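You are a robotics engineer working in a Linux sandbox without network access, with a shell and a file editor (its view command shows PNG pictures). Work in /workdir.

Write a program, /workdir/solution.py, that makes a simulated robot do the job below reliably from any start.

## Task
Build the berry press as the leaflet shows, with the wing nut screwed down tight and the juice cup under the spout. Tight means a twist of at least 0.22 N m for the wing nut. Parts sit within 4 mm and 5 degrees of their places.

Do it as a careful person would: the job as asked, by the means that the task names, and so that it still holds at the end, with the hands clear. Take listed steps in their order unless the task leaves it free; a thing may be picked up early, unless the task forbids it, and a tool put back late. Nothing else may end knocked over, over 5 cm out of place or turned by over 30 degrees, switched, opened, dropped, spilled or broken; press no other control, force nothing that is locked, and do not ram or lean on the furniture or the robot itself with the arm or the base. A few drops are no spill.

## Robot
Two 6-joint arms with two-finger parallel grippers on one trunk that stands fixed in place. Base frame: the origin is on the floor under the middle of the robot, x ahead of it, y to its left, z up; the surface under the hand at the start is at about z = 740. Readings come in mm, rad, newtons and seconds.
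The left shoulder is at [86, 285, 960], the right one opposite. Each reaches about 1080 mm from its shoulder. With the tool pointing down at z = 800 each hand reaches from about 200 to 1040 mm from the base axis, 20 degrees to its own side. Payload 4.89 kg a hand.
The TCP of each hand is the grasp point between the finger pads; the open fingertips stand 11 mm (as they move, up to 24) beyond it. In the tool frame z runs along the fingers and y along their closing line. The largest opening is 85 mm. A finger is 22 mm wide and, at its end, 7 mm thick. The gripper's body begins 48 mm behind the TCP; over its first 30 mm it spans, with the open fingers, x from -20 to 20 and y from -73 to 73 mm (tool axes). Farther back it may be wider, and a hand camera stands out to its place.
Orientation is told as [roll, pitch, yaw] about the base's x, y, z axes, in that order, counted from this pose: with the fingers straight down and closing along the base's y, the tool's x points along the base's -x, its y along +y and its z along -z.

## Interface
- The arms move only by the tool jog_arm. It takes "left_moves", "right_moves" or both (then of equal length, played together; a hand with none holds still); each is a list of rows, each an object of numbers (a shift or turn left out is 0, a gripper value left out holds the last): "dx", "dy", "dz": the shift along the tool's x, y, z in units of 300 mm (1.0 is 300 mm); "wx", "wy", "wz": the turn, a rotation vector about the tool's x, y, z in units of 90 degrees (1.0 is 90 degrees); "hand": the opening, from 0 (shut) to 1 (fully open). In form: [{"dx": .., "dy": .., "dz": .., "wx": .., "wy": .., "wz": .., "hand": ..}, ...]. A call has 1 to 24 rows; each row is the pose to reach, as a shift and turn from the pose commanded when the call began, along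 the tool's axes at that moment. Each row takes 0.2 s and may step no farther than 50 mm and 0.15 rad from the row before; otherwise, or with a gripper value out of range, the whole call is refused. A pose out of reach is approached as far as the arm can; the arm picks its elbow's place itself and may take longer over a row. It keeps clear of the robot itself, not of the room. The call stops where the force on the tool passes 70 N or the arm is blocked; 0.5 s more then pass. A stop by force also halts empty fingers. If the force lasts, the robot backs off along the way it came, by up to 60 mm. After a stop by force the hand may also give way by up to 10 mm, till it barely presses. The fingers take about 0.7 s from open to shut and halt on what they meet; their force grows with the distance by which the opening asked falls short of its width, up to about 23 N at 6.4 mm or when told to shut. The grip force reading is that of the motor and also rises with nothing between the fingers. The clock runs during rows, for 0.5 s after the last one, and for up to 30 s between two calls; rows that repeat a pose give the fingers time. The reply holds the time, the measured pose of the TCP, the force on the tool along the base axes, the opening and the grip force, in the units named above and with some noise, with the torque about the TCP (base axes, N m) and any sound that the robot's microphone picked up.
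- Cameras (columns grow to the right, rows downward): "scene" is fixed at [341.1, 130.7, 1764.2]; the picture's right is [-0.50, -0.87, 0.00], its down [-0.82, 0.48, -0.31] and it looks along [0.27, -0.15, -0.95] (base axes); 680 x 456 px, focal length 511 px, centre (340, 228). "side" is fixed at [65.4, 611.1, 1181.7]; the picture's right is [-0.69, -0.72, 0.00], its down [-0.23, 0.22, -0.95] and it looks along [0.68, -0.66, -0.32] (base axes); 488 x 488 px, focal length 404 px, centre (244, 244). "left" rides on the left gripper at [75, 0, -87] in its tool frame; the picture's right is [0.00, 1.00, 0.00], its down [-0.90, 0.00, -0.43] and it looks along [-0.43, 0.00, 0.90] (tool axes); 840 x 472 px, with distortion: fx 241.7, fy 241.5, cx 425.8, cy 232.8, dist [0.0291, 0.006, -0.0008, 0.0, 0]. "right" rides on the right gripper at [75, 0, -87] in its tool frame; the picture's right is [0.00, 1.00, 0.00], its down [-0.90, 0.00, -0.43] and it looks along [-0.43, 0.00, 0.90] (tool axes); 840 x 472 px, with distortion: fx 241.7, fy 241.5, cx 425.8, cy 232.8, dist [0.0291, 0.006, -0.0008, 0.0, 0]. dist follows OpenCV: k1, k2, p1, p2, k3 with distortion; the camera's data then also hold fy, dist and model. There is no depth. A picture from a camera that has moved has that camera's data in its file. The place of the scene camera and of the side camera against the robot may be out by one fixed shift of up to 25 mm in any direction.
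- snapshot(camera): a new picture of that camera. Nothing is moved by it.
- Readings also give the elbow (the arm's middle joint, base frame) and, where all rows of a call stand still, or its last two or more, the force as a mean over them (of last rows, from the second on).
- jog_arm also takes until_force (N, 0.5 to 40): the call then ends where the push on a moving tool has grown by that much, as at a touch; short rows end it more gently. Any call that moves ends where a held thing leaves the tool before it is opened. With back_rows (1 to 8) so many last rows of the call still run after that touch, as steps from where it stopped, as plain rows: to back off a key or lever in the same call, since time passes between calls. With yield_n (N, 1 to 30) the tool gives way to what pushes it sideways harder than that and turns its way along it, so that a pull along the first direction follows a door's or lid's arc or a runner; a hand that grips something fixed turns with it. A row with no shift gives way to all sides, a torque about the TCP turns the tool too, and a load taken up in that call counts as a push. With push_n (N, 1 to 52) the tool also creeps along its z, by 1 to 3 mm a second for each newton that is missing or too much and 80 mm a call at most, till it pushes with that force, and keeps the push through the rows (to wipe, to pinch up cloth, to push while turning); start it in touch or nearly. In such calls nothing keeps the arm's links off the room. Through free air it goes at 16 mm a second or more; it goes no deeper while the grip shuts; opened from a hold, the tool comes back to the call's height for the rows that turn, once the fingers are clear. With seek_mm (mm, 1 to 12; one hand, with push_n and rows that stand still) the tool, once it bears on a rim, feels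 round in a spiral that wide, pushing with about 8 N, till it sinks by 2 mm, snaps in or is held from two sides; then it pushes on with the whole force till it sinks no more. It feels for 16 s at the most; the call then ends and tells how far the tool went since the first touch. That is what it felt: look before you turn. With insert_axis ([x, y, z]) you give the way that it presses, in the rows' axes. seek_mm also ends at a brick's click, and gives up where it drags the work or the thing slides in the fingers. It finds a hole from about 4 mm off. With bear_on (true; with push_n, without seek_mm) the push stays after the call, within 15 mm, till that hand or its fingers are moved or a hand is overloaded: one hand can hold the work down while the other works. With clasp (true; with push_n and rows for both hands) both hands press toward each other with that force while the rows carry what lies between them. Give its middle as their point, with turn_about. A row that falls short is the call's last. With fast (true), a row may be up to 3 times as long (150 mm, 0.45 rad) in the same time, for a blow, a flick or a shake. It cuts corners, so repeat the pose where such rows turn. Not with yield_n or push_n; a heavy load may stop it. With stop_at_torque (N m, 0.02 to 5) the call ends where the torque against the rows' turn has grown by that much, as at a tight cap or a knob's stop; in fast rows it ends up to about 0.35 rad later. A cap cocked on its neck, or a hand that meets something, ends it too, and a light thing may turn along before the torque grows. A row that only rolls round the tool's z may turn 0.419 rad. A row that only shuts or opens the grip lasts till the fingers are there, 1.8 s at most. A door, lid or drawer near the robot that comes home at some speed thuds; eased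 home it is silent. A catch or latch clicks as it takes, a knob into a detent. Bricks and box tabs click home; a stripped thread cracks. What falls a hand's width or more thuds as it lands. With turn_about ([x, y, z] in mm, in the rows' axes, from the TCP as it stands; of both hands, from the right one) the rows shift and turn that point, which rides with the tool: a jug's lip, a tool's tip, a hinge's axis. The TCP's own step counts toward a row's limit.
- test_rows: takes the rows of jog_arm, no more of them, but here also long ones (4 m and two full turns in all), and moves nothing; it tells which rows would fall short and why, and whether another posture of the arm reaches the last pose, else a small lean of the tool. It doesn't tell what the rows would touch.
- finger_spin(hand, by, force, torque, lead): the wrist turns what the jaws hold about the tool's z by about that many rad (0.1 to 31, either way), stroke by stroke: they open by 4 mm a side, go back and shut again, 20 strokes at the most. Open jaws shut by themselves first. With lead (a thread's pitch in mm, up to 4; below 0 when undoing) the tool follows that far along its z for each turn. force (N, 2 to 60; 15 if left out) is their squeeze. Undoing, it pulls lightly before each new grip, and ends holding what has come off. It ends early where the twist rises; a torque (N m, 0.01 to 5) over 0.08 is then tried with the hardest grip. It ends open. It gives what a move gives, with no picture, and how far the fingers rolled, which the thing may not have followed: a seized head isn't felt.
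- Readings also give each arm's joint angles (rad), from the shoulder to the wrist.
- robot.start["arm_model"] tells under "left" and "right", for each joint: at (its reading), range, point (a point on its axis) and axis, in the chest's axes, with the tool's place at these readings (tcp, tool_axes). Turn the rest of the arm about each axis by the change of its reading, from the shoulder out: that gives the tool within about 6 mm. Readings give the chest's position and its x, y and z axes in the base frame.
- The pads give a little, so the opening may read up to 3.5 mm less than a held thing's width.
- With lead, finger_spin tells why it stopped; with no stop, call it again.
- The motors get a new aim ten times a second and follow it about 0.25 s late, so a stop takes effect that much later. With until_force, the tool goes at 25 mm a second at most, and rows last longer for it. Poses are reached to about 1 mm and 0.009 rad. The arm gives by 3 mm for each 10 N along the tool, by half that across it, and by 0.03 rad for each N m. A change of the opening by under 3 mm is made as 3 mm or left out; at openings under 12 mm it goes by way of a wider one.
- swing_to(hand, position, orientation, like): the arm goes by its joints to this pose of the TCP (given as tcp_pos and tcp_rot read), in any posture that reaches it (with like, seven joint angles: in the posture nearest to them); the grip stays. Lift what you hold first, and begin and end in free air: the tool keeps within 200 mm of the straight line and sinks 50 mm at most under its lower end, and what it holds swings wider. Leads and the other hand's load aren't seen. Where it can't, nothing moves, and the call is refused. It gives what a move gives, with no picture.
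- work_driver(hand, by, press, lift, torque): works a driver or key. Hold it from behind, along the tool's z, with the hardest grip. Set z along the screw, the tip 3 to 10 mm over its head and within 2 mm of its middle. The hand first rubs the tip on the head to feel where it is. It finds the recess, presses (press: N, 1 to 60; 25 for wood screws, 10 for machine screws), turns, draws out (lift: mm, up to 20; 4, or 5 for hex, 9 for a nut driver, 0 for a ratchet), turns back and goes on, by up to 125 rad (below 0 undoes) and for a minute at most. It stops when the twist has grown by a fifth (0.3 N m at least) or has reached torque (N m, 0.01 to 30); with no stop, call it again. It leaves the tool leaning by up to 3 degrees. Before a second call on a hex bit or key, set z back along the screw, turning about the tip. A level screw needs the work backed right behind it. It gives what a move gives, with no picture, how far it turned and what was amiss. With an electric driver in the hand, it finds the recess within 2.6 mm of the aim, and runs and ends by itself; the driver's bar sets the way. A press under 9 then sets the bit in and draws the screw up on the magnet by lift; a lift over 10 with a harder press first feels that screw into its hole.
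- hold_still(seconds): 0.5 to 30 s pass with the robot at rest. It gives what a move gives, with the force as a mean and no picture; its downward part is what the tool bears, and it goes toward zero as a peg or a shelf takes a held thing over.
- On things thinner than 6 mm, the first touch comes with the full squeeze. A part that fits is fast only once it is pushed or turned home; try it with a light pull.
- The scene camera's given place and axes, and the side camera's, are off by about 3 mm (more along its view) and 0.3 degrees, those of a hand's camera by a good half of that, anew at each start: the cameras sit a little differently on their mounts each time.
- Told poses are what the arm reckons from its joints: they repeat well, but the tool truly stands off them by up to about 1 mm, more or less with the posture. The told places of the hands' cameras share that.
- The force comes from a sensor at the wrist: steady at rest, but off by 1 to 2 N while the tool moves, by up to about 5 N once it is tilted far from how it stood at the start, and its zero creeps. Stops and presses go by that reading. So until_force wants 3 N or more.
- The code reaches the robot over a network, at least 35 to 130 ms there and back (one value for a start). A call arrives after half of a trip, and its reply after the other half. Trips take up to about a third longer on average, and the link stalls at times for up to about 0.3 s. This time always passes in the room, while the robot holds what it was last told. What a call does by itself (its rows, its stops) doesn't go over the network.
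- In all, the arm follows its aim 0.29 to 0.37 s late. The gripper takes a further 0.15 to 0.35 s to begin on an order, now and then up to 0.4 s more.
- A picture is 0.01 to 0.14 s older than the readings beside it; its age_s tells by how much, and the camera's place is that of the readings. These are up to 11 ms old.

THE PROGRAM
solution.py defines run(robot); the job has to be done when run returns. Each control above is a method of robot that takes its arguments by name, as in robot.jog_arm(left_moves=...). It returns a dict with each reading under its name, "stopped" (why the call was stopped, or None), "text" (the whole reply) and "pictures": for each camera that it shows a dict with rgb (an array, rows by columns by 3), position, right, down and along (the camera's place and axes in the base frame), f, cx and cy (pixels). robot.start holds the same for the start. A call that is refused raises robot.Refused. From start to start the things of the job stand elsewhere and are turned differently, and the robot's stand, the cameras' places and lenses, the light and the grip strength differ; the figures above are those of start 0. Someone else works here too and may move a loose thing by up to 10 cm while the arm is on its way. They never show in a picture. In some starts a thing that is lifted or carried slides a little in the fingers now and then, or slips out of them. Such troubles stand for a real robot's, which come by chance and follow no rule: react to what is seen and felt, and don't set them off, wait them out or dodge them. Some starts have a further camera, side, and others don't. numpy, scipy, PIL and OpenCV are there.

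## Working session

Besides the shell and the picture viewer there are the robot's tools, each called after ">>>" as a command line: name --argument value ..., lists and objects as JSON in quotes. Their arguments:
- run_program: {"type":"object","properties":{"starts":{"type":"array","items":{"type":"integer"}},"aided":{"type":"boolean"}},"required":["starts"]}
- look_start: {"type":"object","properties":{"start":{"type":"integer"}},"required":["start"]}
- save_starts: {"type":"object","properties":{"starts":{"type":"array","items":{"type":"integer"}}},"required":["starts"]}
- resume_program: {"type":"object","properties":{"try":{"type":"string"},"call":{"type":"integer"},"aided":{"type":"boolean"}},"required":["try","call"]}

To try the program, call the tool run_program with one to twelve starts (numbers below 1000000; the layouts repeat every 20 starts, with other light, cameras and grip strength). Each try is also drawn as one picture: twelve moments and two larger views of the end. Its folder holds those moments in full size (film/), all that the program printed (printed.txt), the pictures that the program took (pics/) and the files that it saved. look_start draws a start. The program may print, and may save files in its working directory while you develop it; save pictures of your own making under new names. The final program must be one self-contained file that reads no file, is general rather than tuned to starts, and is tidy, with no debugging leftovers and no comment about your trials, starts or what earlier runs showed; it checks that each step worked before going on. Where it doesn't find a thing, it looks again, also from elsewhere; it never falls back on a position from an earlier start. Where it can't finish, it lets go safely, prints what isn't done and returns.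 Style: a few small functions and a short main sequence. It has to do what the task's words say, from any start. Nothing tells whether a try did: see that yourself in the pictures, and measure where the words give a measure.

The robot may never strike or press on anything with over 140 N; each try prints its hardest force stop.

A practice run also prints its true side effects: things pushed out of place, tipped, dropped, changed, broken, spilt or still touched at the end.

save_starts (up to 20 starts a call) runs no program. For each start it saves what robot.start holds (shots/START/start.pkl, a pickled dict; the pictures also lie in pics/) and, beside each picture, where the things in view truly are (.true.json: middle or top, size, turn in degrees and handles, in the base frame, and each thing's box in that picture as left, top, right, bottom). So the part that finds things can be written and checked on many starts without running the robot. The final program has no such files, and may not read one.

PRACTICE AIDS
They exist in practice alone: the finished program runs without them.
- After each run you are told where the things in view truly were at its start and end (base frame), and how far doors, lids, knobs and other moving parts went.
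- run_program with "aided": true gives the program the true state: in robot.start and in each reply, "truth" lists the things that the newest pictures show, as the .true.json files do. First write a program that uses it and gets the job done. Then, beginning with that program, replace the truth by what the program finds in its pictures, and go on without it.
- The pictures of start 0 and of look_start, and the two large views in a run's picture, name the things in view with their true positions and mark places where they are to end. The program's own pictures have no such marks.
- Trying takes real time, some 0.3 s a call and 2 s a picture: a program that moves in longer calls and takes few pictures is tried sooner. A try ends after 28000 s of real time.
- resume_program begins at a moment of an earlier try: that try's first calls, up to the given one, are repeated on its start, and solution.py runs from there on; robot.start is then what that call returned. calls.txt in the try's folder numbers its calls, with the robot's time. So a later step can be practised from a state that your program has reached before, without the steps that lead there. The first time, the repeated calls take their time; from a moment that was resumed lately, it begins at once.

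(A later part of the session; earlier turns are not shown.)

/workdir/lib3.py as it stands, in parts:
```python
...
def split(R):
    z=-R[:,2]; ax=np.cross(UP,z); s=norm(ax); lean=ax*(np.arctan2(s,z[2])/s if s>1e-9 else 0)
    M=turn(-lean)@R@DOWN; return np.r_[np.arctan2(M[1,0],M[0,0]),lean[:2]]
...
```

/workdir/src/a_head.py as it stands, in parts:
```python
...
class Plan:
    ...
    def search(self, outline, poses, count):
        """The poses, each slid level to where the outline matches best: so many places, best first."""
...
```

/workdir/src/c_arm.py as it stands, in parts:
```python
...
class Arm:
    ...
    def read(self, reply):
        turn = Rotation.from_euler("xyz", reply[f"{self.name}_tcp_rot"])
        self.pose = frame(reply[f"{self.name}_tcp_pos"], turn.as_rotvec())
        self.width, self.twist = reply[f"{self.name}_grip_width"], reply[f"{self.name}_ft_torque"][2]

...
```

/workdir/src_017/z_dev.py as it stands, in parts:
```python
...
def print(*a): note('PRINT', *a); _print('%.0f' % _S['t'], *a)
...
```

>>> run_program --starts '[0,1,2,3,4,5,6,7,8,9,12,15]' --aided true

```text
start 0: the program ran to its end; ended at 294 s after 176 calls; force stops 0; side effects: none; picture: runs/020_start0/film.png
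truly, at the start (base frame, mm): press base middle [729.0, 88.0, 858.0], turned -89.0 degrees; stave middle [637.0, 408.0, 807.0], turned -90.0 degrees; stave middle [637.0, 362.0, 807.0], turned -90.0 degrees; stave middle [637.0, 317.0, 807.0], turned -90.0 degrees; stave middle [637.0, 272.0, 807.0], turned -90.0 degrees; stave middle [712.0, 408.0, 807.0], turned -90.0 degrees; stave middle [712.0, 362.0, 807.0], turned -90.0 degrees; stave middle [712.0, 317.0, 807.0], turned -90.0 degrees; stave middle [712.0, 272.0, 807.0], turned -90.0 degrees; stave middle [787.0, 408.0, 807.0], turned -90.0 degrees; stave middle [787.0, 362.0, 807.0], turned -90.0 degrees; stave middle [787.0, 317.0, 807.0], turned -90.0 degrees; stave middle [787.0, 272.0, 807.0], turned -90.0 degrees; hoop middle [784.0, -180.0, 761.0], turned -90.0 degrees; pressing board middle [647.0, -162.0, 769.0], turned -90.0 degrees; spacer block middle [599.0, -284.0, 766.0], turned -165.0 degrees
truly, at the end (base frame, mm): press base middle [729.0, 88.0, 858.0], turned -89.0 degrees; stave middle [637.0, 407.0, 807.0], turned -90.0 degrees; stave middle [555.0, 150.0, 758.0], turned 137.0 degrees; stave middle [777.0, 154.0, 857.0], turned -149.0 degrees; stave middle [728.0, 182.0, 857.0], turned -89.0 degrees; stave middle [712.0, 407.0, 807.0], turned -90.0 degrees; stave middle [712.0, 362.0, 807.0], turned -90.0 degrees; stave middle [611.0, 152.0, 751.0], turned -43.0 degrees; stave middle [756.0, 174.0, 857.0], turned -120.0 degrees; stave middle [787.0, 407.0, 807.0], turned -90.0 degrees; stave middle [787.0, 362.0, 807.0], turned -90.0 degrees; stave middle [811.0, 182.0, 748.0], turned -117.0 degrees; stave middle [700.0, 174.0, 857.0], turned -60.0 degrees; hoop middle [784.0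, -180.0, 761.0], turned -90.0 degrees; pressing board middle [729.0, 125.0, 841.0], turned -81.0 degrees; spacer block middle [599.0, -284.0, 766.0], turned -165.0 degrees
231 the part slipped out of the fingers
256 the part slipped out of the fingers
282 the part slipped out of the fingers
sim 294.0 real 555

start 1: the program ran to its end; ended at 185 s after 111 calls; force stops 0; side effects: none; picture: runs/020_start1/film.png
truly, at the start (base frame, mm): press base middle [845.0, 226.0, 858.0], turned -100.0 degrees; stave middle [737.0, 558.0, 807.0], turned -90.0 degrees; stave middle [737.0, 513.0, 807.0], turned -90.0 degrees; stave middle [737.0, 468.0, 807.0], turned -90.0 degrees; stave middle [737.0, 423.0, 807.0], turned -90.0 degrees; stave middle [812.0, 558.0, 807.0], turned -90.0 degrees; stave middle [812.0, 513.0, 807.0], turned -90.0 degrees; stave middle [812.0, 468.0, 807.0], turned -90.0 degrees; stave middle [812.0, 423.0, 807.0], turned -90.0 degrees; stave middle [887.0, 558.0, 807.0], turned -90.0 degrees; stave middle [887.0, 513.0, 807.0], turned -90.0 degrees; stave middle [887.0, 468.0, 807.0], turned -90.0 degrees; stave middle [887.0, 423.0, 807.0], turned -90.0 degrees; hoop middle [884.0, -30.0, 761.0], turned -90.0 degrees; pressing board middle [747.0, -12.0, 769.0], turned -90.0 degrees; spacer block middle [920.0, -242.0, 754.0], turned 144.0 degrees
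truly, at the end (base frame, mm): press base middle [845.0, 226.0, 858.0], turned -100.0 degrees; stave middle [737.0, 557.0, 807.0], turned -90.0 degrees; stave middle [737.0, 512.0, 807.0], turned -90.0 degrees; stave middle [737.0, 467.0, 807.0], turned -90.0 degrees; stave middle [763.0, 310.0, 749.0], turned -19.0 degrees; stave middle [812.0, 557.0, 807.0], turned -90.0 degrees; stave middle [812.0, 512.0, 807.0], turned -90.0 degrees; stave middle [812.0, 467.0, 807.0], turned -90.0 degrees; stave middle [823.0, 381.0, 795.0], turned -90.0 degrees; stave middle [887.0, 557.0, 807.0], turned -90.0 degrees; stave middle [887.0, 512.0, 807.0], turned -90.0 degrees; stave middle [887.0, 467.0, 807.0], turned -90.0 degrees; stave middle [818.0, 361.0, 795.0], turned -70.0 degrees; hoop middle [884.0, -30.0, 761.0], turned -90.0 degrees; pressing board middle [851.0, 262.0, 841.0], turned -78.0 degrees; spacer block middle [920.0, -242.0, 754.0], turned 144.0 degrees
126 the part slipped out of the fingers
150 the part slipped out of the fingers
174 the part slipped out of the fingers
sim 185.1 real 368

start 2: the program ran to its end; ended at 128 s after 75 calls; force stops 0; side effects: none; picture: runs/020_start2/film.png
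truly, at the start (base frame, mm): press base middle [775.0, 77.0, 858.0], turned -80.0 degrees; stave middle [701.0, 408.0, 807.0], turned -90.0 degrees; stave middle [701.0, 363.0, 807.0], turned -90.0 degrees; stave middle [701.0, 318.0, 807.0], turned -90.0 degrees; stave middle [702.0, 273.0, 807.0], turned -90.0 degrees; stave middle [776.0, 408.0, 807.0], turned -90.0 degrees; stave middle [776.0, 363.0, 807.0], turned -90.0 degrees; stave middle [776.0, 318.0, 807.0], turned -90.0 degrees; stave middle [777.0, 273.0, 807.0], turned -90.0 degrees; stave middle [851.0, 408.0, 807.0], turned -90.0 degrees; stave middle [851.0, 363.0, 807.0], turned -90.0 degrees; stave middle [851.0, 318.0, 807.0], turned -90.0 degrees; stave middle [852.0, 273.0, 807.0], turned -90.0 degrees; hoop middle [834.0, -180.0, 761.0], turned -90.0 degrees; pressing board middle [697.0, -162.0, 769.0], turned -90.0 degrees; spacer block middle [810.0, -369.0, 754.0], turned 110.0 degrees
truly, at the end (base frame, mm): press base middle [775.0, 77.0, 858.0], turned -80.0 degrees; stave middle [701.0, 408.0, 807.0], turned -90.0 degrees; stave middle [701.0, 363.0, 807.0], turned -90.0 degrees; stave middle [701.0, 318.0, 807.0], turned -90.0 degrees; stave middle [759.0, 172.0, 854.0], turned -80.0 degrees; stave middle [776.0, 408.0, 807.0], turned -90.0 degrees; stave middle [776.0, 363.0, 807.0], turned -90.0 degrees; stave middle [776.0, 318.0, 807.0], turned -90.0 degrees; stave middle [777.0, 273.0, 807.0], turned -90.0 degrees; stave middle [851.0, 408.0, 807.0], turned -90.0 degrees; stave middle [851.0, 363.0, 807.0], turned -90.0 degrees; stave middle [851.0, 318.0, 807.0], turned -90.0 degrees; stave middle [852.0, 273.0, 807.0], turned -90.0 degrees; hoop middle [834.0,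 -180.0, 761.0], turned -90.0 degrees; pressing board middle [768.0, 114.0, 841.0], turned -68.0 degrees; spacer block middle [810.0, -369.0, 754.0], turned 110.0 degrees
118 the part slipped out of the fingers
sim 127.7 real 267

start 3: the program ran to its end; ended at 128 s after 76 calls; force stops 0; side effects: none; picture: runs/020_start3/film.png
truly, at the start (base frame, mm): press base middle [620.0, 89.0, 858.0], turned -90.0 degrees; stave middle [537.0, 408.0, 807.0], turned -90.0 degrees; stave middle [537.0, 362.0, 807.0], turned -90.0 degrees; stave middle [537.0, 317.0, 807.0], turned -90.0 degrees; stave middle [537.0, 272.0, 807.0], turned -90.0 degrees; stave middle [612.0, 408.0, 807.0], turned -90.0 degrees; stave middle [612.0, 362.0, 807.0], turned -90.0 degrees; stave middle [612.0, 317.0, 807.0], turned -90.0 degrees; stave middle [612.0, 272.0, 807.0], turned -90.0 degrees; stave middle [687.0, 408.0, 807.0], turned -90.0 degrees; stave middle [687.0, 362.0, 807.0], turned -90.0 degrees; stave middle [687.0, 317.0, 807.0], turned -90.0 degrees; stave middle [687.0, 272.0, 807.0], turned -90.0 degrees; hoop middle [697.0, -180.0, 761.0], turned -74.0 degrees; pressing board middle [547.0, -162.0, 769.0], turned -90.0 degrees; spacer block middle [742.0, -326.0, 766.0], turned -70.0 degrees
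truly, at the end (base frame, mm): press base middle [620.0, 89.0, 858.0], turned -90.0 degrees; stave middle [537.0, 407.0, 807.0], turned -90.0 degrees; stave middle [537.0, 362.0, 807.0], turned -90.0 degrees; stave middle [537.0, 317.0, 807.0], turned -90.0 degrees; stave middle [550.0, 176.0, 826.0], turned -37.0 degrees; stave middle [612.0, 407.0, 807.0], turned -90.0 degrees; stave middle [612.0, 362.0, 807.0], turned -90.0 degrees; stave middle [612.0, 317.0, 807.0], turned -90.0 degrees; stave middle [612.0, 272.0, 807.0], turned -90.0 degrees; stave middle [687.0, 407.0, 807.0], turned -90.0 degrees; stave middle [687.0, 362.0, 807.0], turned -90.0 degrees; stave middle [687.0, 317.0, 807.0], turned -90.0 degrees; stave middle [687.0, 272.0, 807.0], turned -90.0 degrees; hoop middle [697.0, -180.0, 761.0], turned -74.0 degrees; pressing board middle [620.0, 126.0, 841.0], turned -79.0 degrees; spacer block middle [742.0, -326.0, 766.0], turned -70.0 degrees
117 the part slipped out of the fingers
sim 127.8 real 269

start 4: the program ran to its end; ended at 276 s after 176 calls; force stops 0; side effects: none; picture: runs/020_start4/film.png
truly, at the start (base frame, mm): press base middle [766.0, 57.0, 858.0], turned -89.0 degrees; stave middle [687.0, 408.0, 807.0], turned -90.0 degrees; stave middle [687.0, 362.0, 807.0], turned -90.0 degrees; stave middle [687.0, 317.0, 807.0], turned -90.0 degrees; stave middle [687.0, 272.0, 807.0], turned -90.0 degrees; stave middle [762.0, 408.0, 807.0], turned -90.0 degrees; stave middle [762.0, 362.0, 807.0], turned -90.0 degrees; stave middle [762.0, 317.0, 807.0], turned -90.0 degrees; stave middle [762.0, 272.0, 807.0], turned -90.0 degrees; stave middle [837.0, 408.0, 807.0], turned -90.0 degrees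; stave middle [837.0, 362.0, 807.0], turned -90.0 degrees; stave middle [837.0, 317.0, 807.0], turned -90.0 degrees; stave middle [837.0, 272.0, 807.0], turned -90.0 degrees; hoop middle [834.0, -180.0, 761.0], turned -90.0 degrees; pressing board middle [639.0, -171.0, 769.0], turned 21.0 degrees; spacer block middle [877.0, -302.0, 766.0], turned -90.0 degrees
truly, at the end (base frame, mm): press base middle [766.0, 57.0, 858.0], turned -89.0 degrees; stave middle [687.0, 407.0, 807.0], turned -90.0 degrees; stave middle [710.0, 210.0, 795.0], turned -90.0 degrees; stave middle [813.0, 123.0, 857.0], turned -149.0 degrees; stave middle [764.0, 150.0, 857.0], turned -89.0 degrees; stave middle [762.0, 407.0, 807.0], turned -90.0 degrees; stave middle [762.0, 362.0, 807.0], turned -90.0 degrees; stave middle [763.0, 230.0, 801.0], turned -90.0 degrees; stave middle [793.0, 143.0, 857.0], turned -119.0 degrees; stave middle [837.0, 407.0, 807.0], turned -90.0 degrees; stave middle [837.0, 362.0, 807.0], turned -90.0 degrees; stave middle [803.0, 234.0, 761.0], turned 178.0 degrees; stave middle [737.0, 142.0, 857.0], turned -59.0 degrees; hoop middle [834.0, -180.0, 761.0], turned -90.0 degrees; pressing board middle [766.0, 94.0, 841.0], turned 22.0 degrees; spacer block middle [877.0, -302.0, 766.0], turned -90.0 degrees
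219 the part slipped out of the fingers
242 the part slipped out of the fingers
266 the part slipped out of the fingers
sim 275.7 real 556

start 5: the program ran to its end; ended at 237 s after 144 calls; force stops 0; side effects: none; picture: runs/020_start5/film.png
truly, at the start (base frame, mm): press base middle [597.0, 54.0, 858.0], turned -89.0 degrees; stave middle [549.0, 407.0, 807.0], turned -88.0 degrees; stave middle [551.0, 362.0, 807.0], turned -88.0 degrees; stave middle [552.0, 317.0, 807.0], turned -88.0 degrees; stave middle [554.0, 273.0, 807.0], turned -88.0 degrees; stave middle [624.0, 410.0, 807.0], turned -88.0 degrees; stave middle [625.0, 365.0, 807.0], turned -88.0 degrees; stave middle [627.0, 320.0, 807.0], turned -88.0 degrees; stave middle [629.0, 275.0, 807.0], turned -88.0 degrees; stave middle [699.0, 413.0, 807.0], turned -88.0 degrees; stave middle [700.0, 368.0, 807.0], turned -88.0 degrees; stave middle [702.0, 323.0, 807.0], turned -88.0 degrees; stave middle [703.0, 278.0, 807.0], turned -88.0 degrees; hoop middle [684.0, -180.0, 761.0], turned -90.0 degrees; pressing board middle [547.0, -162.0, 769.0], turned -90.0 degrees; spacer block middle [597.0, -375.0, 754.0], turned -109.0 degrees
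truly, at the end (base frame, mm): press base middle [597.0, 54.0, 858.0], turned -89.0 degrees; stave middle [549.0, 407.0, 807.0], turned -88.0 degrees; stave middle [551.0, 362.0, 807.0], turned -88.0 degrees; stave middle [492.0, 226.0, 751.0], turned -88.0 degrees; stave middle [595.0, 147.0, 857.0], turned -89.0 degrees; stave middle [624.0, 410.0, 807.0], turned -88.0 degrees; stave middle [625.0, 365.0, 807.0], turned -88.0 degrees; stave middle [506.0, 141.0, 795.0], turned -31.0 degrees; stave middle [623.0, 140.0, 857.0], turned -119.0 degrees; stave middle [699.0, 413.0, 807.0], turned -88.0 degrees; stave middle [700.0, 368.0, 807.0], turned -88.0 degrees; stave middle [702.0, 323.0, 807.0], turned -88.0 degrees; stave middle [701.0, 229.0, 795.0], turned -89.0 degrees; hoop middle [684.0, -180.0, 761.0], turned -90.0 degrees; pressing board middle [595.0, 91.0, 841.0], turned -75.0 degrees; spacer block middle [597.0, -375.0, 754.0], turned -109.0 degrees
176 the part slipped out of the fingers
199 the part slipped out of the fingers
225 the part slipped out of the fingers
sim 236.5 real 508

start 6: the program ran to its end; ended at 207 s after 127 calls; force stops 0; side effects: none; picture: runs/020_start6/film.png
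truly, at the start (base frame, mm): press base middle [649.0, 111.0, 858.0], turned -94.0 degrees; stave middle [537.0, 458.0, 807.0], turned -90.0 degrees; stave middle [537.0, 413.0, 807.0], turned -90.0 degrees; stave middle [537.0, 368.0, 807.0], turned -90.0 degrees; stave middle [537.0, 323.0, 807.0], turned -90.0 degrees; stave middle [612.0, 458.0, 807.0], turned -90.0 degrees; stave middle [612.0, 413.0, 807.0], turned -90.0 degrees; stave middle [612.0, 368.0, 807.0], turned -90.0 degrees; stave middle [612.0, 323.0, 807.0], turned -90.0 degrees; stave middle [687.0, 458.0, 807.0], turned -90.0 degrees; stave middle [687.0, 413.0, 807.0], turned -90.0 degrees; stave middle [687.0, 368.0, 807.0], turned -90.0 degrees; stave middle [687.0, 323.0, 807.0], turned -90.0 degrees; hoop middle [685.0, -138.0, 761.0], turned -90.0 degrees; pressing board middle [548.0, -120.0, 769.0], turned -90.0 degrees; spacer block middle [756.0, -247.0, 766.0], turned -100.0 degrees
truly, at the end (base frame, mm): press base middle [649.0, 111.0, 858.0], turned -94.0 degrees; stave middle [537.0, 458.0, 807.0], turned -90.0 degrees; stave middle [537.0, 413.0, 807.0], turned -90.0 degrees; stave middle [542.0, 295.0, 775.0], turned -90.0 degrees; stave middle [655.0, 205.0, 857.0], turned -95.0 degrees; stave middle [612.0, 458.0, 807.0], turned -90.0 degrees; stave middle [612.0, 413.0, 807.0], turned -90.0 degrees; stave middle [612.0, 368.0, 807.0], turned -90.0 degrees; stave middle [493.0, 251.0, 745.0], turned -57.0 degrees; stave middle [687.0, 458.0, 807.0], turned -90.0 degrees; stave middle [687.0, 413.0, 807.0], turned -90.0 degrees; stave middle [687.0, 368.0, 807.0], turned -90.0 degrees; stave middle [633.0, 224.0, 857.0], turned -72.0 degrees; hoop middle [685.0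, -138.0, 761.0], turned -90.0 degrees; pressing board middle [650.0, 149.0, 841.0], turned -78.0 degrees; spacer block middle [756.0, -247.0, 766.0], turned -100.0 degrees
147 the part slipped out of the fingers
172 the part slipped out of the fingers
197 the part slipped out of the fingers
sim 207.2 real 447

start 7: the program ran to its end; ended at 280 s after 172 calls; force stops 0; side effects: none; picture: runs/020_start7/film.png
truly, at the start (base frame, mm): press base middle [771.0, 73.0, 858.0], turned -94.0 degrees; stave middle [698.0, 406.0, 807.0], turned -90.0 degrees; stave middle [698.0, 361.0, 807.0], turned -90.0 degrees; stave middle [698.0, 316.0, 807.0], turned -90.0 degrees; stave middle [697.0, 271.0, 807.0], turned -90.0 degrees; stave middle [773.0, 406.0, 807.0], turned -90.0 degrees; stave middle [773.0, 361.0, 807.0], turned -90.0 degrees; stave middle [773.0, 316.0, 807.0], turned -90.0 degrees; stave middle [772.0, 271.0, 807.0], turned -90.0 degrees; stave middle [848.0, 406.0, 807.0], turned -90.0 degrees; stave middle [848.0, 361.0, 807.0], turned -90.0 degrees; stave middle [848.0, 316.0, 807.0], turned -90.0 degrees; stave middle [847.0, 271.0, 807.0], turned -90.0 degrees; hoop middle [963.0, -234.0, 757.0], turned -177.0 degrees; pressing board middle [697.0, -162.0, 769.0], turned -90.0 degrees; spacer block middle [715.0, -285.0, 766.0], turned 37.0 degrees
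truly, at the end (base frame, mm): press base middle [771.0, 73.0, 858.0], turned -94.0 degrees; stave middle [698.0, 406.0, 807.0], turned -90.0 degrees; stave middle [657.0, 232.0, 751.0], turned 26.0 degrees; stave middle [824.0, 135.0, 857.0], turned -154.0 degrees; stave middle [777.0, 166.0, 857.0], turned -94.0 degrees; stave middle [773.0, 406.0, 807.0], turned -90.0 degrees; stave middle [773.0, 361.0, 807.0], turned -90.0 degrees; stave middle [788.0, 234.0, 775.0], turned -168.0 degrees; stave middle [805.0, 157.0, 857.0], turned -124.0 degrees; stave middle [848.0, 406.0, 807.0], turned -90.0 degrees; stave middle [848.0, 361.0, 807.0], turned -90.0 degrees; stave middle [905.0, 151.0, 745.0], turned 44.0 degrees; stave middle [749.0, 160.0, 857.0], turned -63.0 degrees; hoop middle [963.0, -234.0, 757.0], turned -177.0 degrees; pressing board middle [773.0, 111.0, 841.0], turned -70.0 degrees; spacer block middle [715.0, -285.0, 766.0], turned 37.0 degrees
217 the part slipped out of the fingers
243 the part slipped out of the fingers
269 the part slipped out of the fingers
sim 279.9 real 575

start 8: the program ran to its end; ended at 537 s after 296 calls; force stops 0; side effects: none; picture: runs/020_start8/film.png
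truly, at the start (base frame, mm): press base middle [717.0, 79.0, 858.0], turned -77.0 degrees; stave middle [639.0, 409.0, 807.0], turned -88.0 degrees; stave middle [641.0, 364.0, 807.0], turned -88.0 degrees; stave middle [642.0, 319.0, 807.0], turned -88.0 degrees; stave middle [643.0, 274.0, 807.0], turned -88.0 degrees; stave middle [714.0, 411.0, 807.0], turned -88.0 degrees; stave middle [716.0, 366.0, 807.0], turned -88.0 degrees; stave middle [717.0, 321.0, 807.0], turned -88.0 degrees; stave middle [718.0, 276.0, 807.0], turned -88.0 degrees; stave middle [789.0, 413.0, 807.0], turned -88.0 degrees; stave middle [791.0, 368.0, 807.0], turned -88.0 degrees; stave middle [792.0, 324.0, 807.0], turned -88.0 degrees; stave middle [793.0, 279.0, 807.0], turned -88.0 degrees; hoop middle [784.0, -180.0, 761.0], turned -90.0 degrees; pressing board middle [647.0, -162.0, 769.0], turned -90.0 degrees; spacer block middle [764.0, -390.0, 754.0], turned -17.0 degrees
truly, at the end (base frame, mm): press base middle [717.0, 79.0, 858.0], turned -77.0 degrees; stave middle [639.0, 409.0, 807.0], turned -88.0 degrees; stave middle [641.0, 364.0, 807.0], turned -88.0 degrees; stave middle [659.0, 225.0, 753.0], turned -88.0 degrees; stave middle [697.0, 170.0, 857.0], turned -77.0 degrees; stave middle [714.0, 411.0, 807.0], turned -88.0 degrees; stave middle [716.0, 366.0, 807.0], turned -88.0 degrees; stave middle [601.0, 174.0, 748.0], turned -32.0 degrees; stave middle [726.0, 169.0, 857.0], turned -109.0 degrees; stave middle [789.0, 413.0, 807.0], turned -88.0 degrees; stave middle [791.0, 368.0, 807.0], turned -88.0 degrees; stave middle [806.0, 159.0, 795.0], turned -153.0 degrees; stave middle [671.0, 156.0, 857.0], turned -47.0 degrees; hoop middle [784.0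, -180.0, 761.0], turned -90.0 degrees; pressing board middle [708.0, 115.0, 841.0], turned -80.0 degrees; spacer block middle [764.0, -390.0, 754.0], turned -17.0 degrees
159 Trouble: no pressing board is in sight
279 Trouble: no pressing board is in sight
476 the part slipped out of the fingers
499 the part slipped out of the fingers
525 the part slipped out of the fingers
sim 537.1 real 937

start 9: the program ran to its end; ended at 218 s after 140 calls; force stops 0; side effects: none; picture: runs/020_start9/film.png
truly, at the start (base frame, mm): press base middle [784.0, 122.0, 858.0], turned -97.0 degrees; stave middle [737.0, 458.0, 807.0], turned -90.0 degrees; stave middle [737.0, 413.0, 807.0], turned -90.0 degrees; stave middle [737.0, 368.0, 807.0], turned -90.0 degrees; stave middle [737.0, 323.0, 807.0], turned -90.0 degrees; stave middle [812.0, 458.0, 807.0], turned -90.0 degrees; stave middle [812.0, 413.0, 807.0], turned -90.0 degrees; stave middle [812.0, 368.0, 807.0], turned -90.0 degrees; stave middle [812.0, 323.0, 807.0], turned -90.0 degrees; stave middle [887.0, 458.0, 807.0], turned -90.0 degrees; stave middle [887.0, 413.0, 807.0], turned -90.0 degrees; stave middle [887.0, 368.0, 807.0], turned -90.0 degrees; stave middle [887.0, 323.0, 807.0], turned -90.0 degrees; hoop middle [884.0, -130.0, 761.0], turned -90.0 degrees; pressing board middle [747.0, -112.0, 769.0], turned -90.0 degrees; spacer block middle [907.0, -324.0, 754.0], turned 152.0 degrees
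truly, at the end (base frame, mm): press base middle [784.0, 122.0, 858.0], turned -97.0 degrees; stave middle [737.0, 458.0, 807.0], turned -90.0 degrees; stave middle [737.0, 413.0, 807.0], turned -90.0 degrees; stave middle [827.0, 258.0, 795.0], turned -115.0 degrees; stave middle [795.0, 215.0, 857.0], turned -96.0 degrees; stave middle [812.0, 458.0, 807.0], turned -90.0 degrees; stave middle [812.0, 413.0, 807.0], turned -90.0 degrees; stave middle [798.0, 305.0, 795.0], turned -90.0 degrees; stave middle [821.0, 204.0, 857.0], turned -127.0 degrees; stave middle [887.0, 458.0, 807.0], turned -90.0 degrees; stave middle [887.0, 413.0, 807.0], turned -90.0 degrees; stave middle [887.0, 371.0, 807.0], turned -90.0 degrees; stave middle [889.0, 344.0, 824.0], turned -84.0 degrees; hoop middle [884.0, -130.0, 761.0], turned -90.0 degrees; pressing board middle [787.0, 158.0, 841.0], turned -82.0 degrees; spacer block middle [907.0, -324.0, 754.0], turned 152.0 degrees
160 the part slipped out of the fingers
184 the part slipped out of the fingers
208 the part slipped out of the fingers
sim 218.3 real 474

start 12: the program ran to its end; ended at 266 s after 161 calls; force stops 0; side effects: none; picture: runs/020_start12/film.png
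truly, at the start (base frame, mm): press base middle [860.0, 70.0, 858.0], turned -77.0 degrees; stave middle [782.0, 409.0, 807.0], turned -89.0 degrees; stave middle [783.0, 364.0, 807.0], turned -89.0 degrees; stave middle [784.0, 319.0, 807.0], turned -89.0 degrees; stave middle [786.0, 274.0, 807.0], turned -89.0 degrees; stave middle [857.0, 411.0, 807.0], turned -89.0 degrees; stave middle [858.0, 366.0, 807.0], turned -89.0 degrees; stave middle [859.0, 321.0, 807.0], turned -89.0 degrees; stave middle [861.0, 276.0, 807.0], turned -89.0 degrees; stave middle [932.0, 413.0, 807.0], turned -89.0 degrees; stave middle [933.0, 368.0, 807.0], turned -89.0 degrees; stave middle [934.0, 323.0, 807.0], turned -89.0 degrees; stave middle [935.0, 278.0, 807.0], turned -89.0 degrees; hoop middle [934.0, -180.0, 761.0], turned -90.0 degrees; pressing board middle [797.0, -162.0, 769.0], turned -90.0 degrees; spacer block middle [977.0, -302.0, 766.0], turned -90.0 degrees
truly, at the end (base frame, mm): press base middle [860.0, 70.0, 858.0], turned -77.0 degrees; stave middle [782.0, 409.0, 807.0], turned -89.0 degrees; stave middle [783.0, 364.0, 807.0], turned -89.0 degrees; stave middle [895.0, 203.0, 795.0], turned -120.0 degrees; stave middle [840.0, 162.0, 857.0], turned -77.0 degrees; stave middle [857.0, 411.0, 807.0], turned -89.0 degrees; stave middle [858.0, 366.0, 807.0], turned -89.0 degrees; stave middle [809.0, 205.0, 795.0], turned -65.0 degrees; stave middle [868.0, 160.0, 857.0], turned -107.0 degrees; stave middle [932.0, 413.0, 807.0], turned -89.0 degrees; stave middle [933.0, 368.0, 807.0], turned -89.0 degrees; stave middle [934.0, 323.0, 807.0], turned -89.0 degrees; stave middle [814.0, 148.0, 857.0], turned -48.0 degrees; hoop middle [934.0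, -180.0, 761.0], turned -90.0 degrees; pressing board middle [851.0, 107.0, 841.0], turned -72.0 degrees; spacer block middle [977.0, -302.0, 766.0], turned -90.0 degrees
205 the part slipped out of the fingers
231 the part slipped out of the fingers
255 the part slipped out of the fingers
sim 266.2 real 523

start 15: the program ran to its end; ended at 174 s after 111 calls; force stops 0; side effects: none; picture: runs/020_start15/film.png
truly, at the start (base frame, mm): press base middle [827.0, 145.0, 858.0], turned -92.0 degrees; stave middle [737.0, 458.0, 807.0], turned -90.0 degrees; stave middle [737.0, 413.0, 807.0], turned -90.0 degrees; stave middle [737.0, 368.0, 807.0], turned -90.0 degrees; stave middle [737.0, 323.0, 807.0], turned -90.0 degrees; stave middle [812.0, 458.0, 807.0], turned -90.0 degrees; stave middle [812.0, 413.0, 807.0], turned -90.0 degrees; stave middle [812.0, 368.0, 807.0], turned -90.0 degrees; stave middle [812.0, 323.0, 807.0], turned -90.0 degrees; stave middle [887.0, 458.0, 807.0], turned -90.0 degrees; stave middle [887.0, 413.0, 807.0], turned -90.0 degrees; stave middle [887.0, 368.0, 807.0], turned -90.0 degrees; stave middle [887.0, 323.0, 807.0], turned -90.0 degrees; hoop middle [889.0, -141.0, 761.0], turned -90.0 degrees; pressing board middle [747.0, -112.0, 769.0], turned -90.0 degrees; spacer block middle [695.0, -312.0, 760.0], turned 131.0 degrees
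truly, at the end (base frame, mm): press base middle [827.0, 145.0, 858.0], turned -92.0 degrees; stave middle [737.0, 458.0, 807.0], turned -90.0 degrees; stave middle [737.0, 413.0, 807.0], turned -90.0 degrees; stave middle [737.0, 368.0, 807.0], turned -90.0 degrees; stave middle [737.0, 323.0, 807.0], turned -90.0 degrees; stave middle [812.0, 458.0, 807.0], turned -90.0 degrees; stave middle [812.0, 413.0, 807.0], turned -90.0 degrees; stave middle [812.0, 368.0, 807.0], turned -90.0 degrees; stave middle [866.0, 337.0, 781.0], turned -161.0 degrees; stave middle [887.0, 458.0, 807.0], turned -90.0 degrees; stave middle [887.0, 413.0, 807.0], turned -90.0 degrees; stave middle [887.0, 371.0, 807.0], turned -90.0 degrees; stave middle [841.0, 259.0, 857.0], turned -83.0 degrees; hoop middle [889.0, -141.0, 761.0], turned -90.0 degrees; pressing board middle [828.0, 182.0, 841.0], turned -63.0 degrees; spacer block middle [695.0, -312.0, 760.0], turned 131.0 degrees
119 the part slipped out of the fingers
139 the part slipped out of the fingers
163 the part slipped out of the fingers
sim 173.5 real 357
```

```bash
cd /workdir && python3 - <<'E'
import glob,re,ast
for f in sorted(glob.glob('runs/020_*/notes.txt')):
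    seen=set()
    for l in open(f):
        if 'RADIUS' in l: print(f[5:-10],l.split()[-1],'stops',open(f).read().count('! left'),'sets',open(f).read().count('SET True'),open(f).read().count('SET False'))
        if 'DROP' in l: print('   drop',re.search(r'\[(\S+ \S+ \S+)',l)[1],end=' ')
        if 'stray' in l:
            t=ast.literal_eval(l[l.index('{'):]); k=tuple(round(c/4) for c in t['centre'])
            if k not in seen: seen.add(k); print('->',re.search(r'\[.*?\] r \d+',l)[0],'z',t['centre'][2],'tilt',t['tilt'],t['foot_top_z'],t['size'])
E
sed -E 's/(hoop|spac|wash|cup|wing)\[[^]]*\] [0-9.]+ ?//g' runs/020_start8/notes.txt | sed -n 4,30p | cut -c1-170
```

```text
020_start0 106 stops 5 sets 4 0
   drop -91.8 52.1 842.1    drop 50.7 92.9 843.0 -> [84. 57.] r 101 z 748.0 tilt 90 [740.0, 756.0] [10.0, 22.0, 110.0]
   drop -103.1 19.3 841.5 -> [-163.   26.] r 165 z 759.0 tilt 75 [740.0, 779.0] [10.0, 22.0, 110.0]
-> [-116.   27.] r 119 z 751.0 tilt 90 [740.0, 762.0] [10.0, 22.0, 110.0]
-> [-168.   25.] r 170 z 759.0 tilt 75 [740.0, 778.0] [10.0, 22.0, 110.0]
-> [-172.   24.] r 174 z 758.0 tilt 75 [740.0, 777.0] [10.0, 22.0, 110.0]
-> [-172.   25.] r 174 z 758.0 tilt 76 [740.0, 777.0] [10.0, 22.0, 110.0]
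020_start1 106 stops 2 sets 0 0
   drop -69.7 100.1 841.6 -> [-88.  47.] r 100 z 749.0 tilt 86 [740.0, 757.0] [10.0, 22.0, 110.0]
   drop 4.6 106.1 841.7    drop -35.5 99.2 842.7 020_start12 106 stops 4 sets 3 0
   drop 78.5 71.2 842.3    drop -73.2 77.4 841.2    drop 85.8 139.6 792.5 020_start15 78 stops 0 sets 0 0
   drop -89.7 139.7 842.3    drop -16.1 138.4 842.5 -> [ 38. 154.] r 159 z 781.0 tilt 90 [776.0, 786.0] [10.0, 22.0, 110.0]
-> [ 59. 188.] r 198 z 807.0 tilt 4 [752.0, 862.0] [10.0, 22.0, 110.0]
   drop -33.0 69.2 841.7 020_start2 78 stops 0 sets 0 0
   drop -13.5 76.7 842.0 -> [-8. 59.] r 59 z 854.0 tilt 32 [802.0, 905.0] [10.0, 22.0, 110.0]
020_start3 78 stops 0 sets 0 0
   drop -0.1 79.4 841.4 -> [-70.  51.] r 87 z 826.0 tilt 86 [816.0, 836.0] [10.0, 22.0, 110.0]
020_start4 78 stops 4 sets 4 0
   drop -1.6 140.2 832.7 -> [ -3. 136.] r 136 z 801.0 tilt 61 [770.0, 833.0] [10.0, 22.0, 110.0]
   drop 36.1 69.0 842.5 -> [ 37. 140.] r 145 z 761.0 tilt 79 [740.0, 782.0] [10.0, 22.0, 110.0]
   drop -26.0 72.4 842.8 020_start5 106 stops 4 sets 2 0
   drop 45.0 95.0 842.6    drop -8.0 105.4 841.0 -> [-105.  135.] r 171 z 751.0 tilt 90 [740.0, 762.0] [10.0, 22.0, 110.0]
   drop -91.5 51.6 842.1 020_start6 78 stops 1 sets 1 0
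   drop -18.4 81.5 841.9 -> [-158.  116.] r 196 z 745.0 tilt 90 [740.0, 750.0] [10.0, 22.0, 110.0]
   drop -33.6 70.5 841.4    drop -38.1 70.6 841.5 -> [-110.  146.] r 183 z 775.0 tilt 68 [749.0, 800.0] [10.0, 22.0, 110.0]
-> [-159.  102.] r 189 z 745.0 tilt 90 [740.0, 750.0] [10.0, 22.0, 110.0]
020_start7 78 stops 2 sets 4 0
   drop 1.1 139.6 800.9 -> [ 15. 124.] r 125 z 775.0 tilt 117 [739.0, 810.0] [10.0, 22.0, 110.0]
   drop 77.9 3.5 840.7 -> [132.  41.] r 138 z 745.0 tilt 90 [740.0, 750.0] [10.0, 22.0, 110.0]
   drop -25.1 73.2 841.4 -> [-116.  122.] r 168 z 751.0 tilt 90 [740.0, 762.0] [10.0, 22.0, 110.0]
020_start8 106 stops 3 sets 3 0
   drop 5.1 104.8 841.2 -> [-47. 111.] r 120 z 753.0 tilt 82 [740.0, 767.0] [10.0, 22.0, 110.0]
   drop 7.4 128.6 842.1 -> [-51. 109.] r 120 z 753.0 tilt 82 [740.0, 767.0] [10.0, 22.0, 110.0]
-> [-109.   58.] r 124 z 748.0 tilt 93 [740.0, 756.0] [10.0, 22.0, 110.0]
   drop 103.3 23.4 842.0 020_start9 106 stops 0 sets 2 0
   drop 48.8 94.1 841.9 -> [ 98. 211.] r 233 z 807.0 tilt 4 [752.0, 862.0] [10.0, 22.0, 110.0]
-> [100. 184.] r 210 z 824.0 tilt 30 [772.0, 876.0] [10.0, 22.0, 110.0]
   drop 80.0 68.7 842.0    drop 23.3 139.8 821.5 -> [  9. 145.] r 145 z 795.0 tilt 66 [767.0, 823.0] [10.0, 22.0, 110.0]
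  31   53.9 > achieve    pressing board 84
  35   60.2   parts v35 
  37   64.3   parts v37 
  39   68.4   parts v39 
  41   72.4   parts v41 
  43   77.3   parts v43 
  45   81.6   parts v45 
  49   89.5   parts v49 
  54  100.7   parts v54
  58  107.2   parts v58
  62  114.0   parts v62
  64  118.3   parts v64
  68  127.4   parts v68 
  70  131.0   parts v70 
  72  134.7   parts v72 
  74  139.1   parts v74 
  76  142.8   parts v76 
  78  146.5   parts v78 
  80  151.0   parts v80 
  82  154.7   parts v82 
  84  158.7   parts v84 
  84  158.7   PRINT Trouble: no pressing board is in sight
  87  166.3   fit v87 press_ 0.87 OK [708.1 115.5 740.0 y-1.351 t0.000,0.000]
  87  166.3   fit v87 <lambd 0.33 NO [707.1 114.8 819.5 y-1.351 t-0.027,0.009]
  89  169.5   fit v89 press_ 0.85 OK [708.0 115.2 740.0 y-1.353 t0.000,0.000]
  89  169.5   fit v89 <lambd 0.33 NO [707.9 114.2 819.5 y-1.353 t-0.017,-0.003]
  91  174.1   fit v91 press_ 0.86 OK [708.3 115.3 740.0 y-1.352 t0.000,0.000]
```

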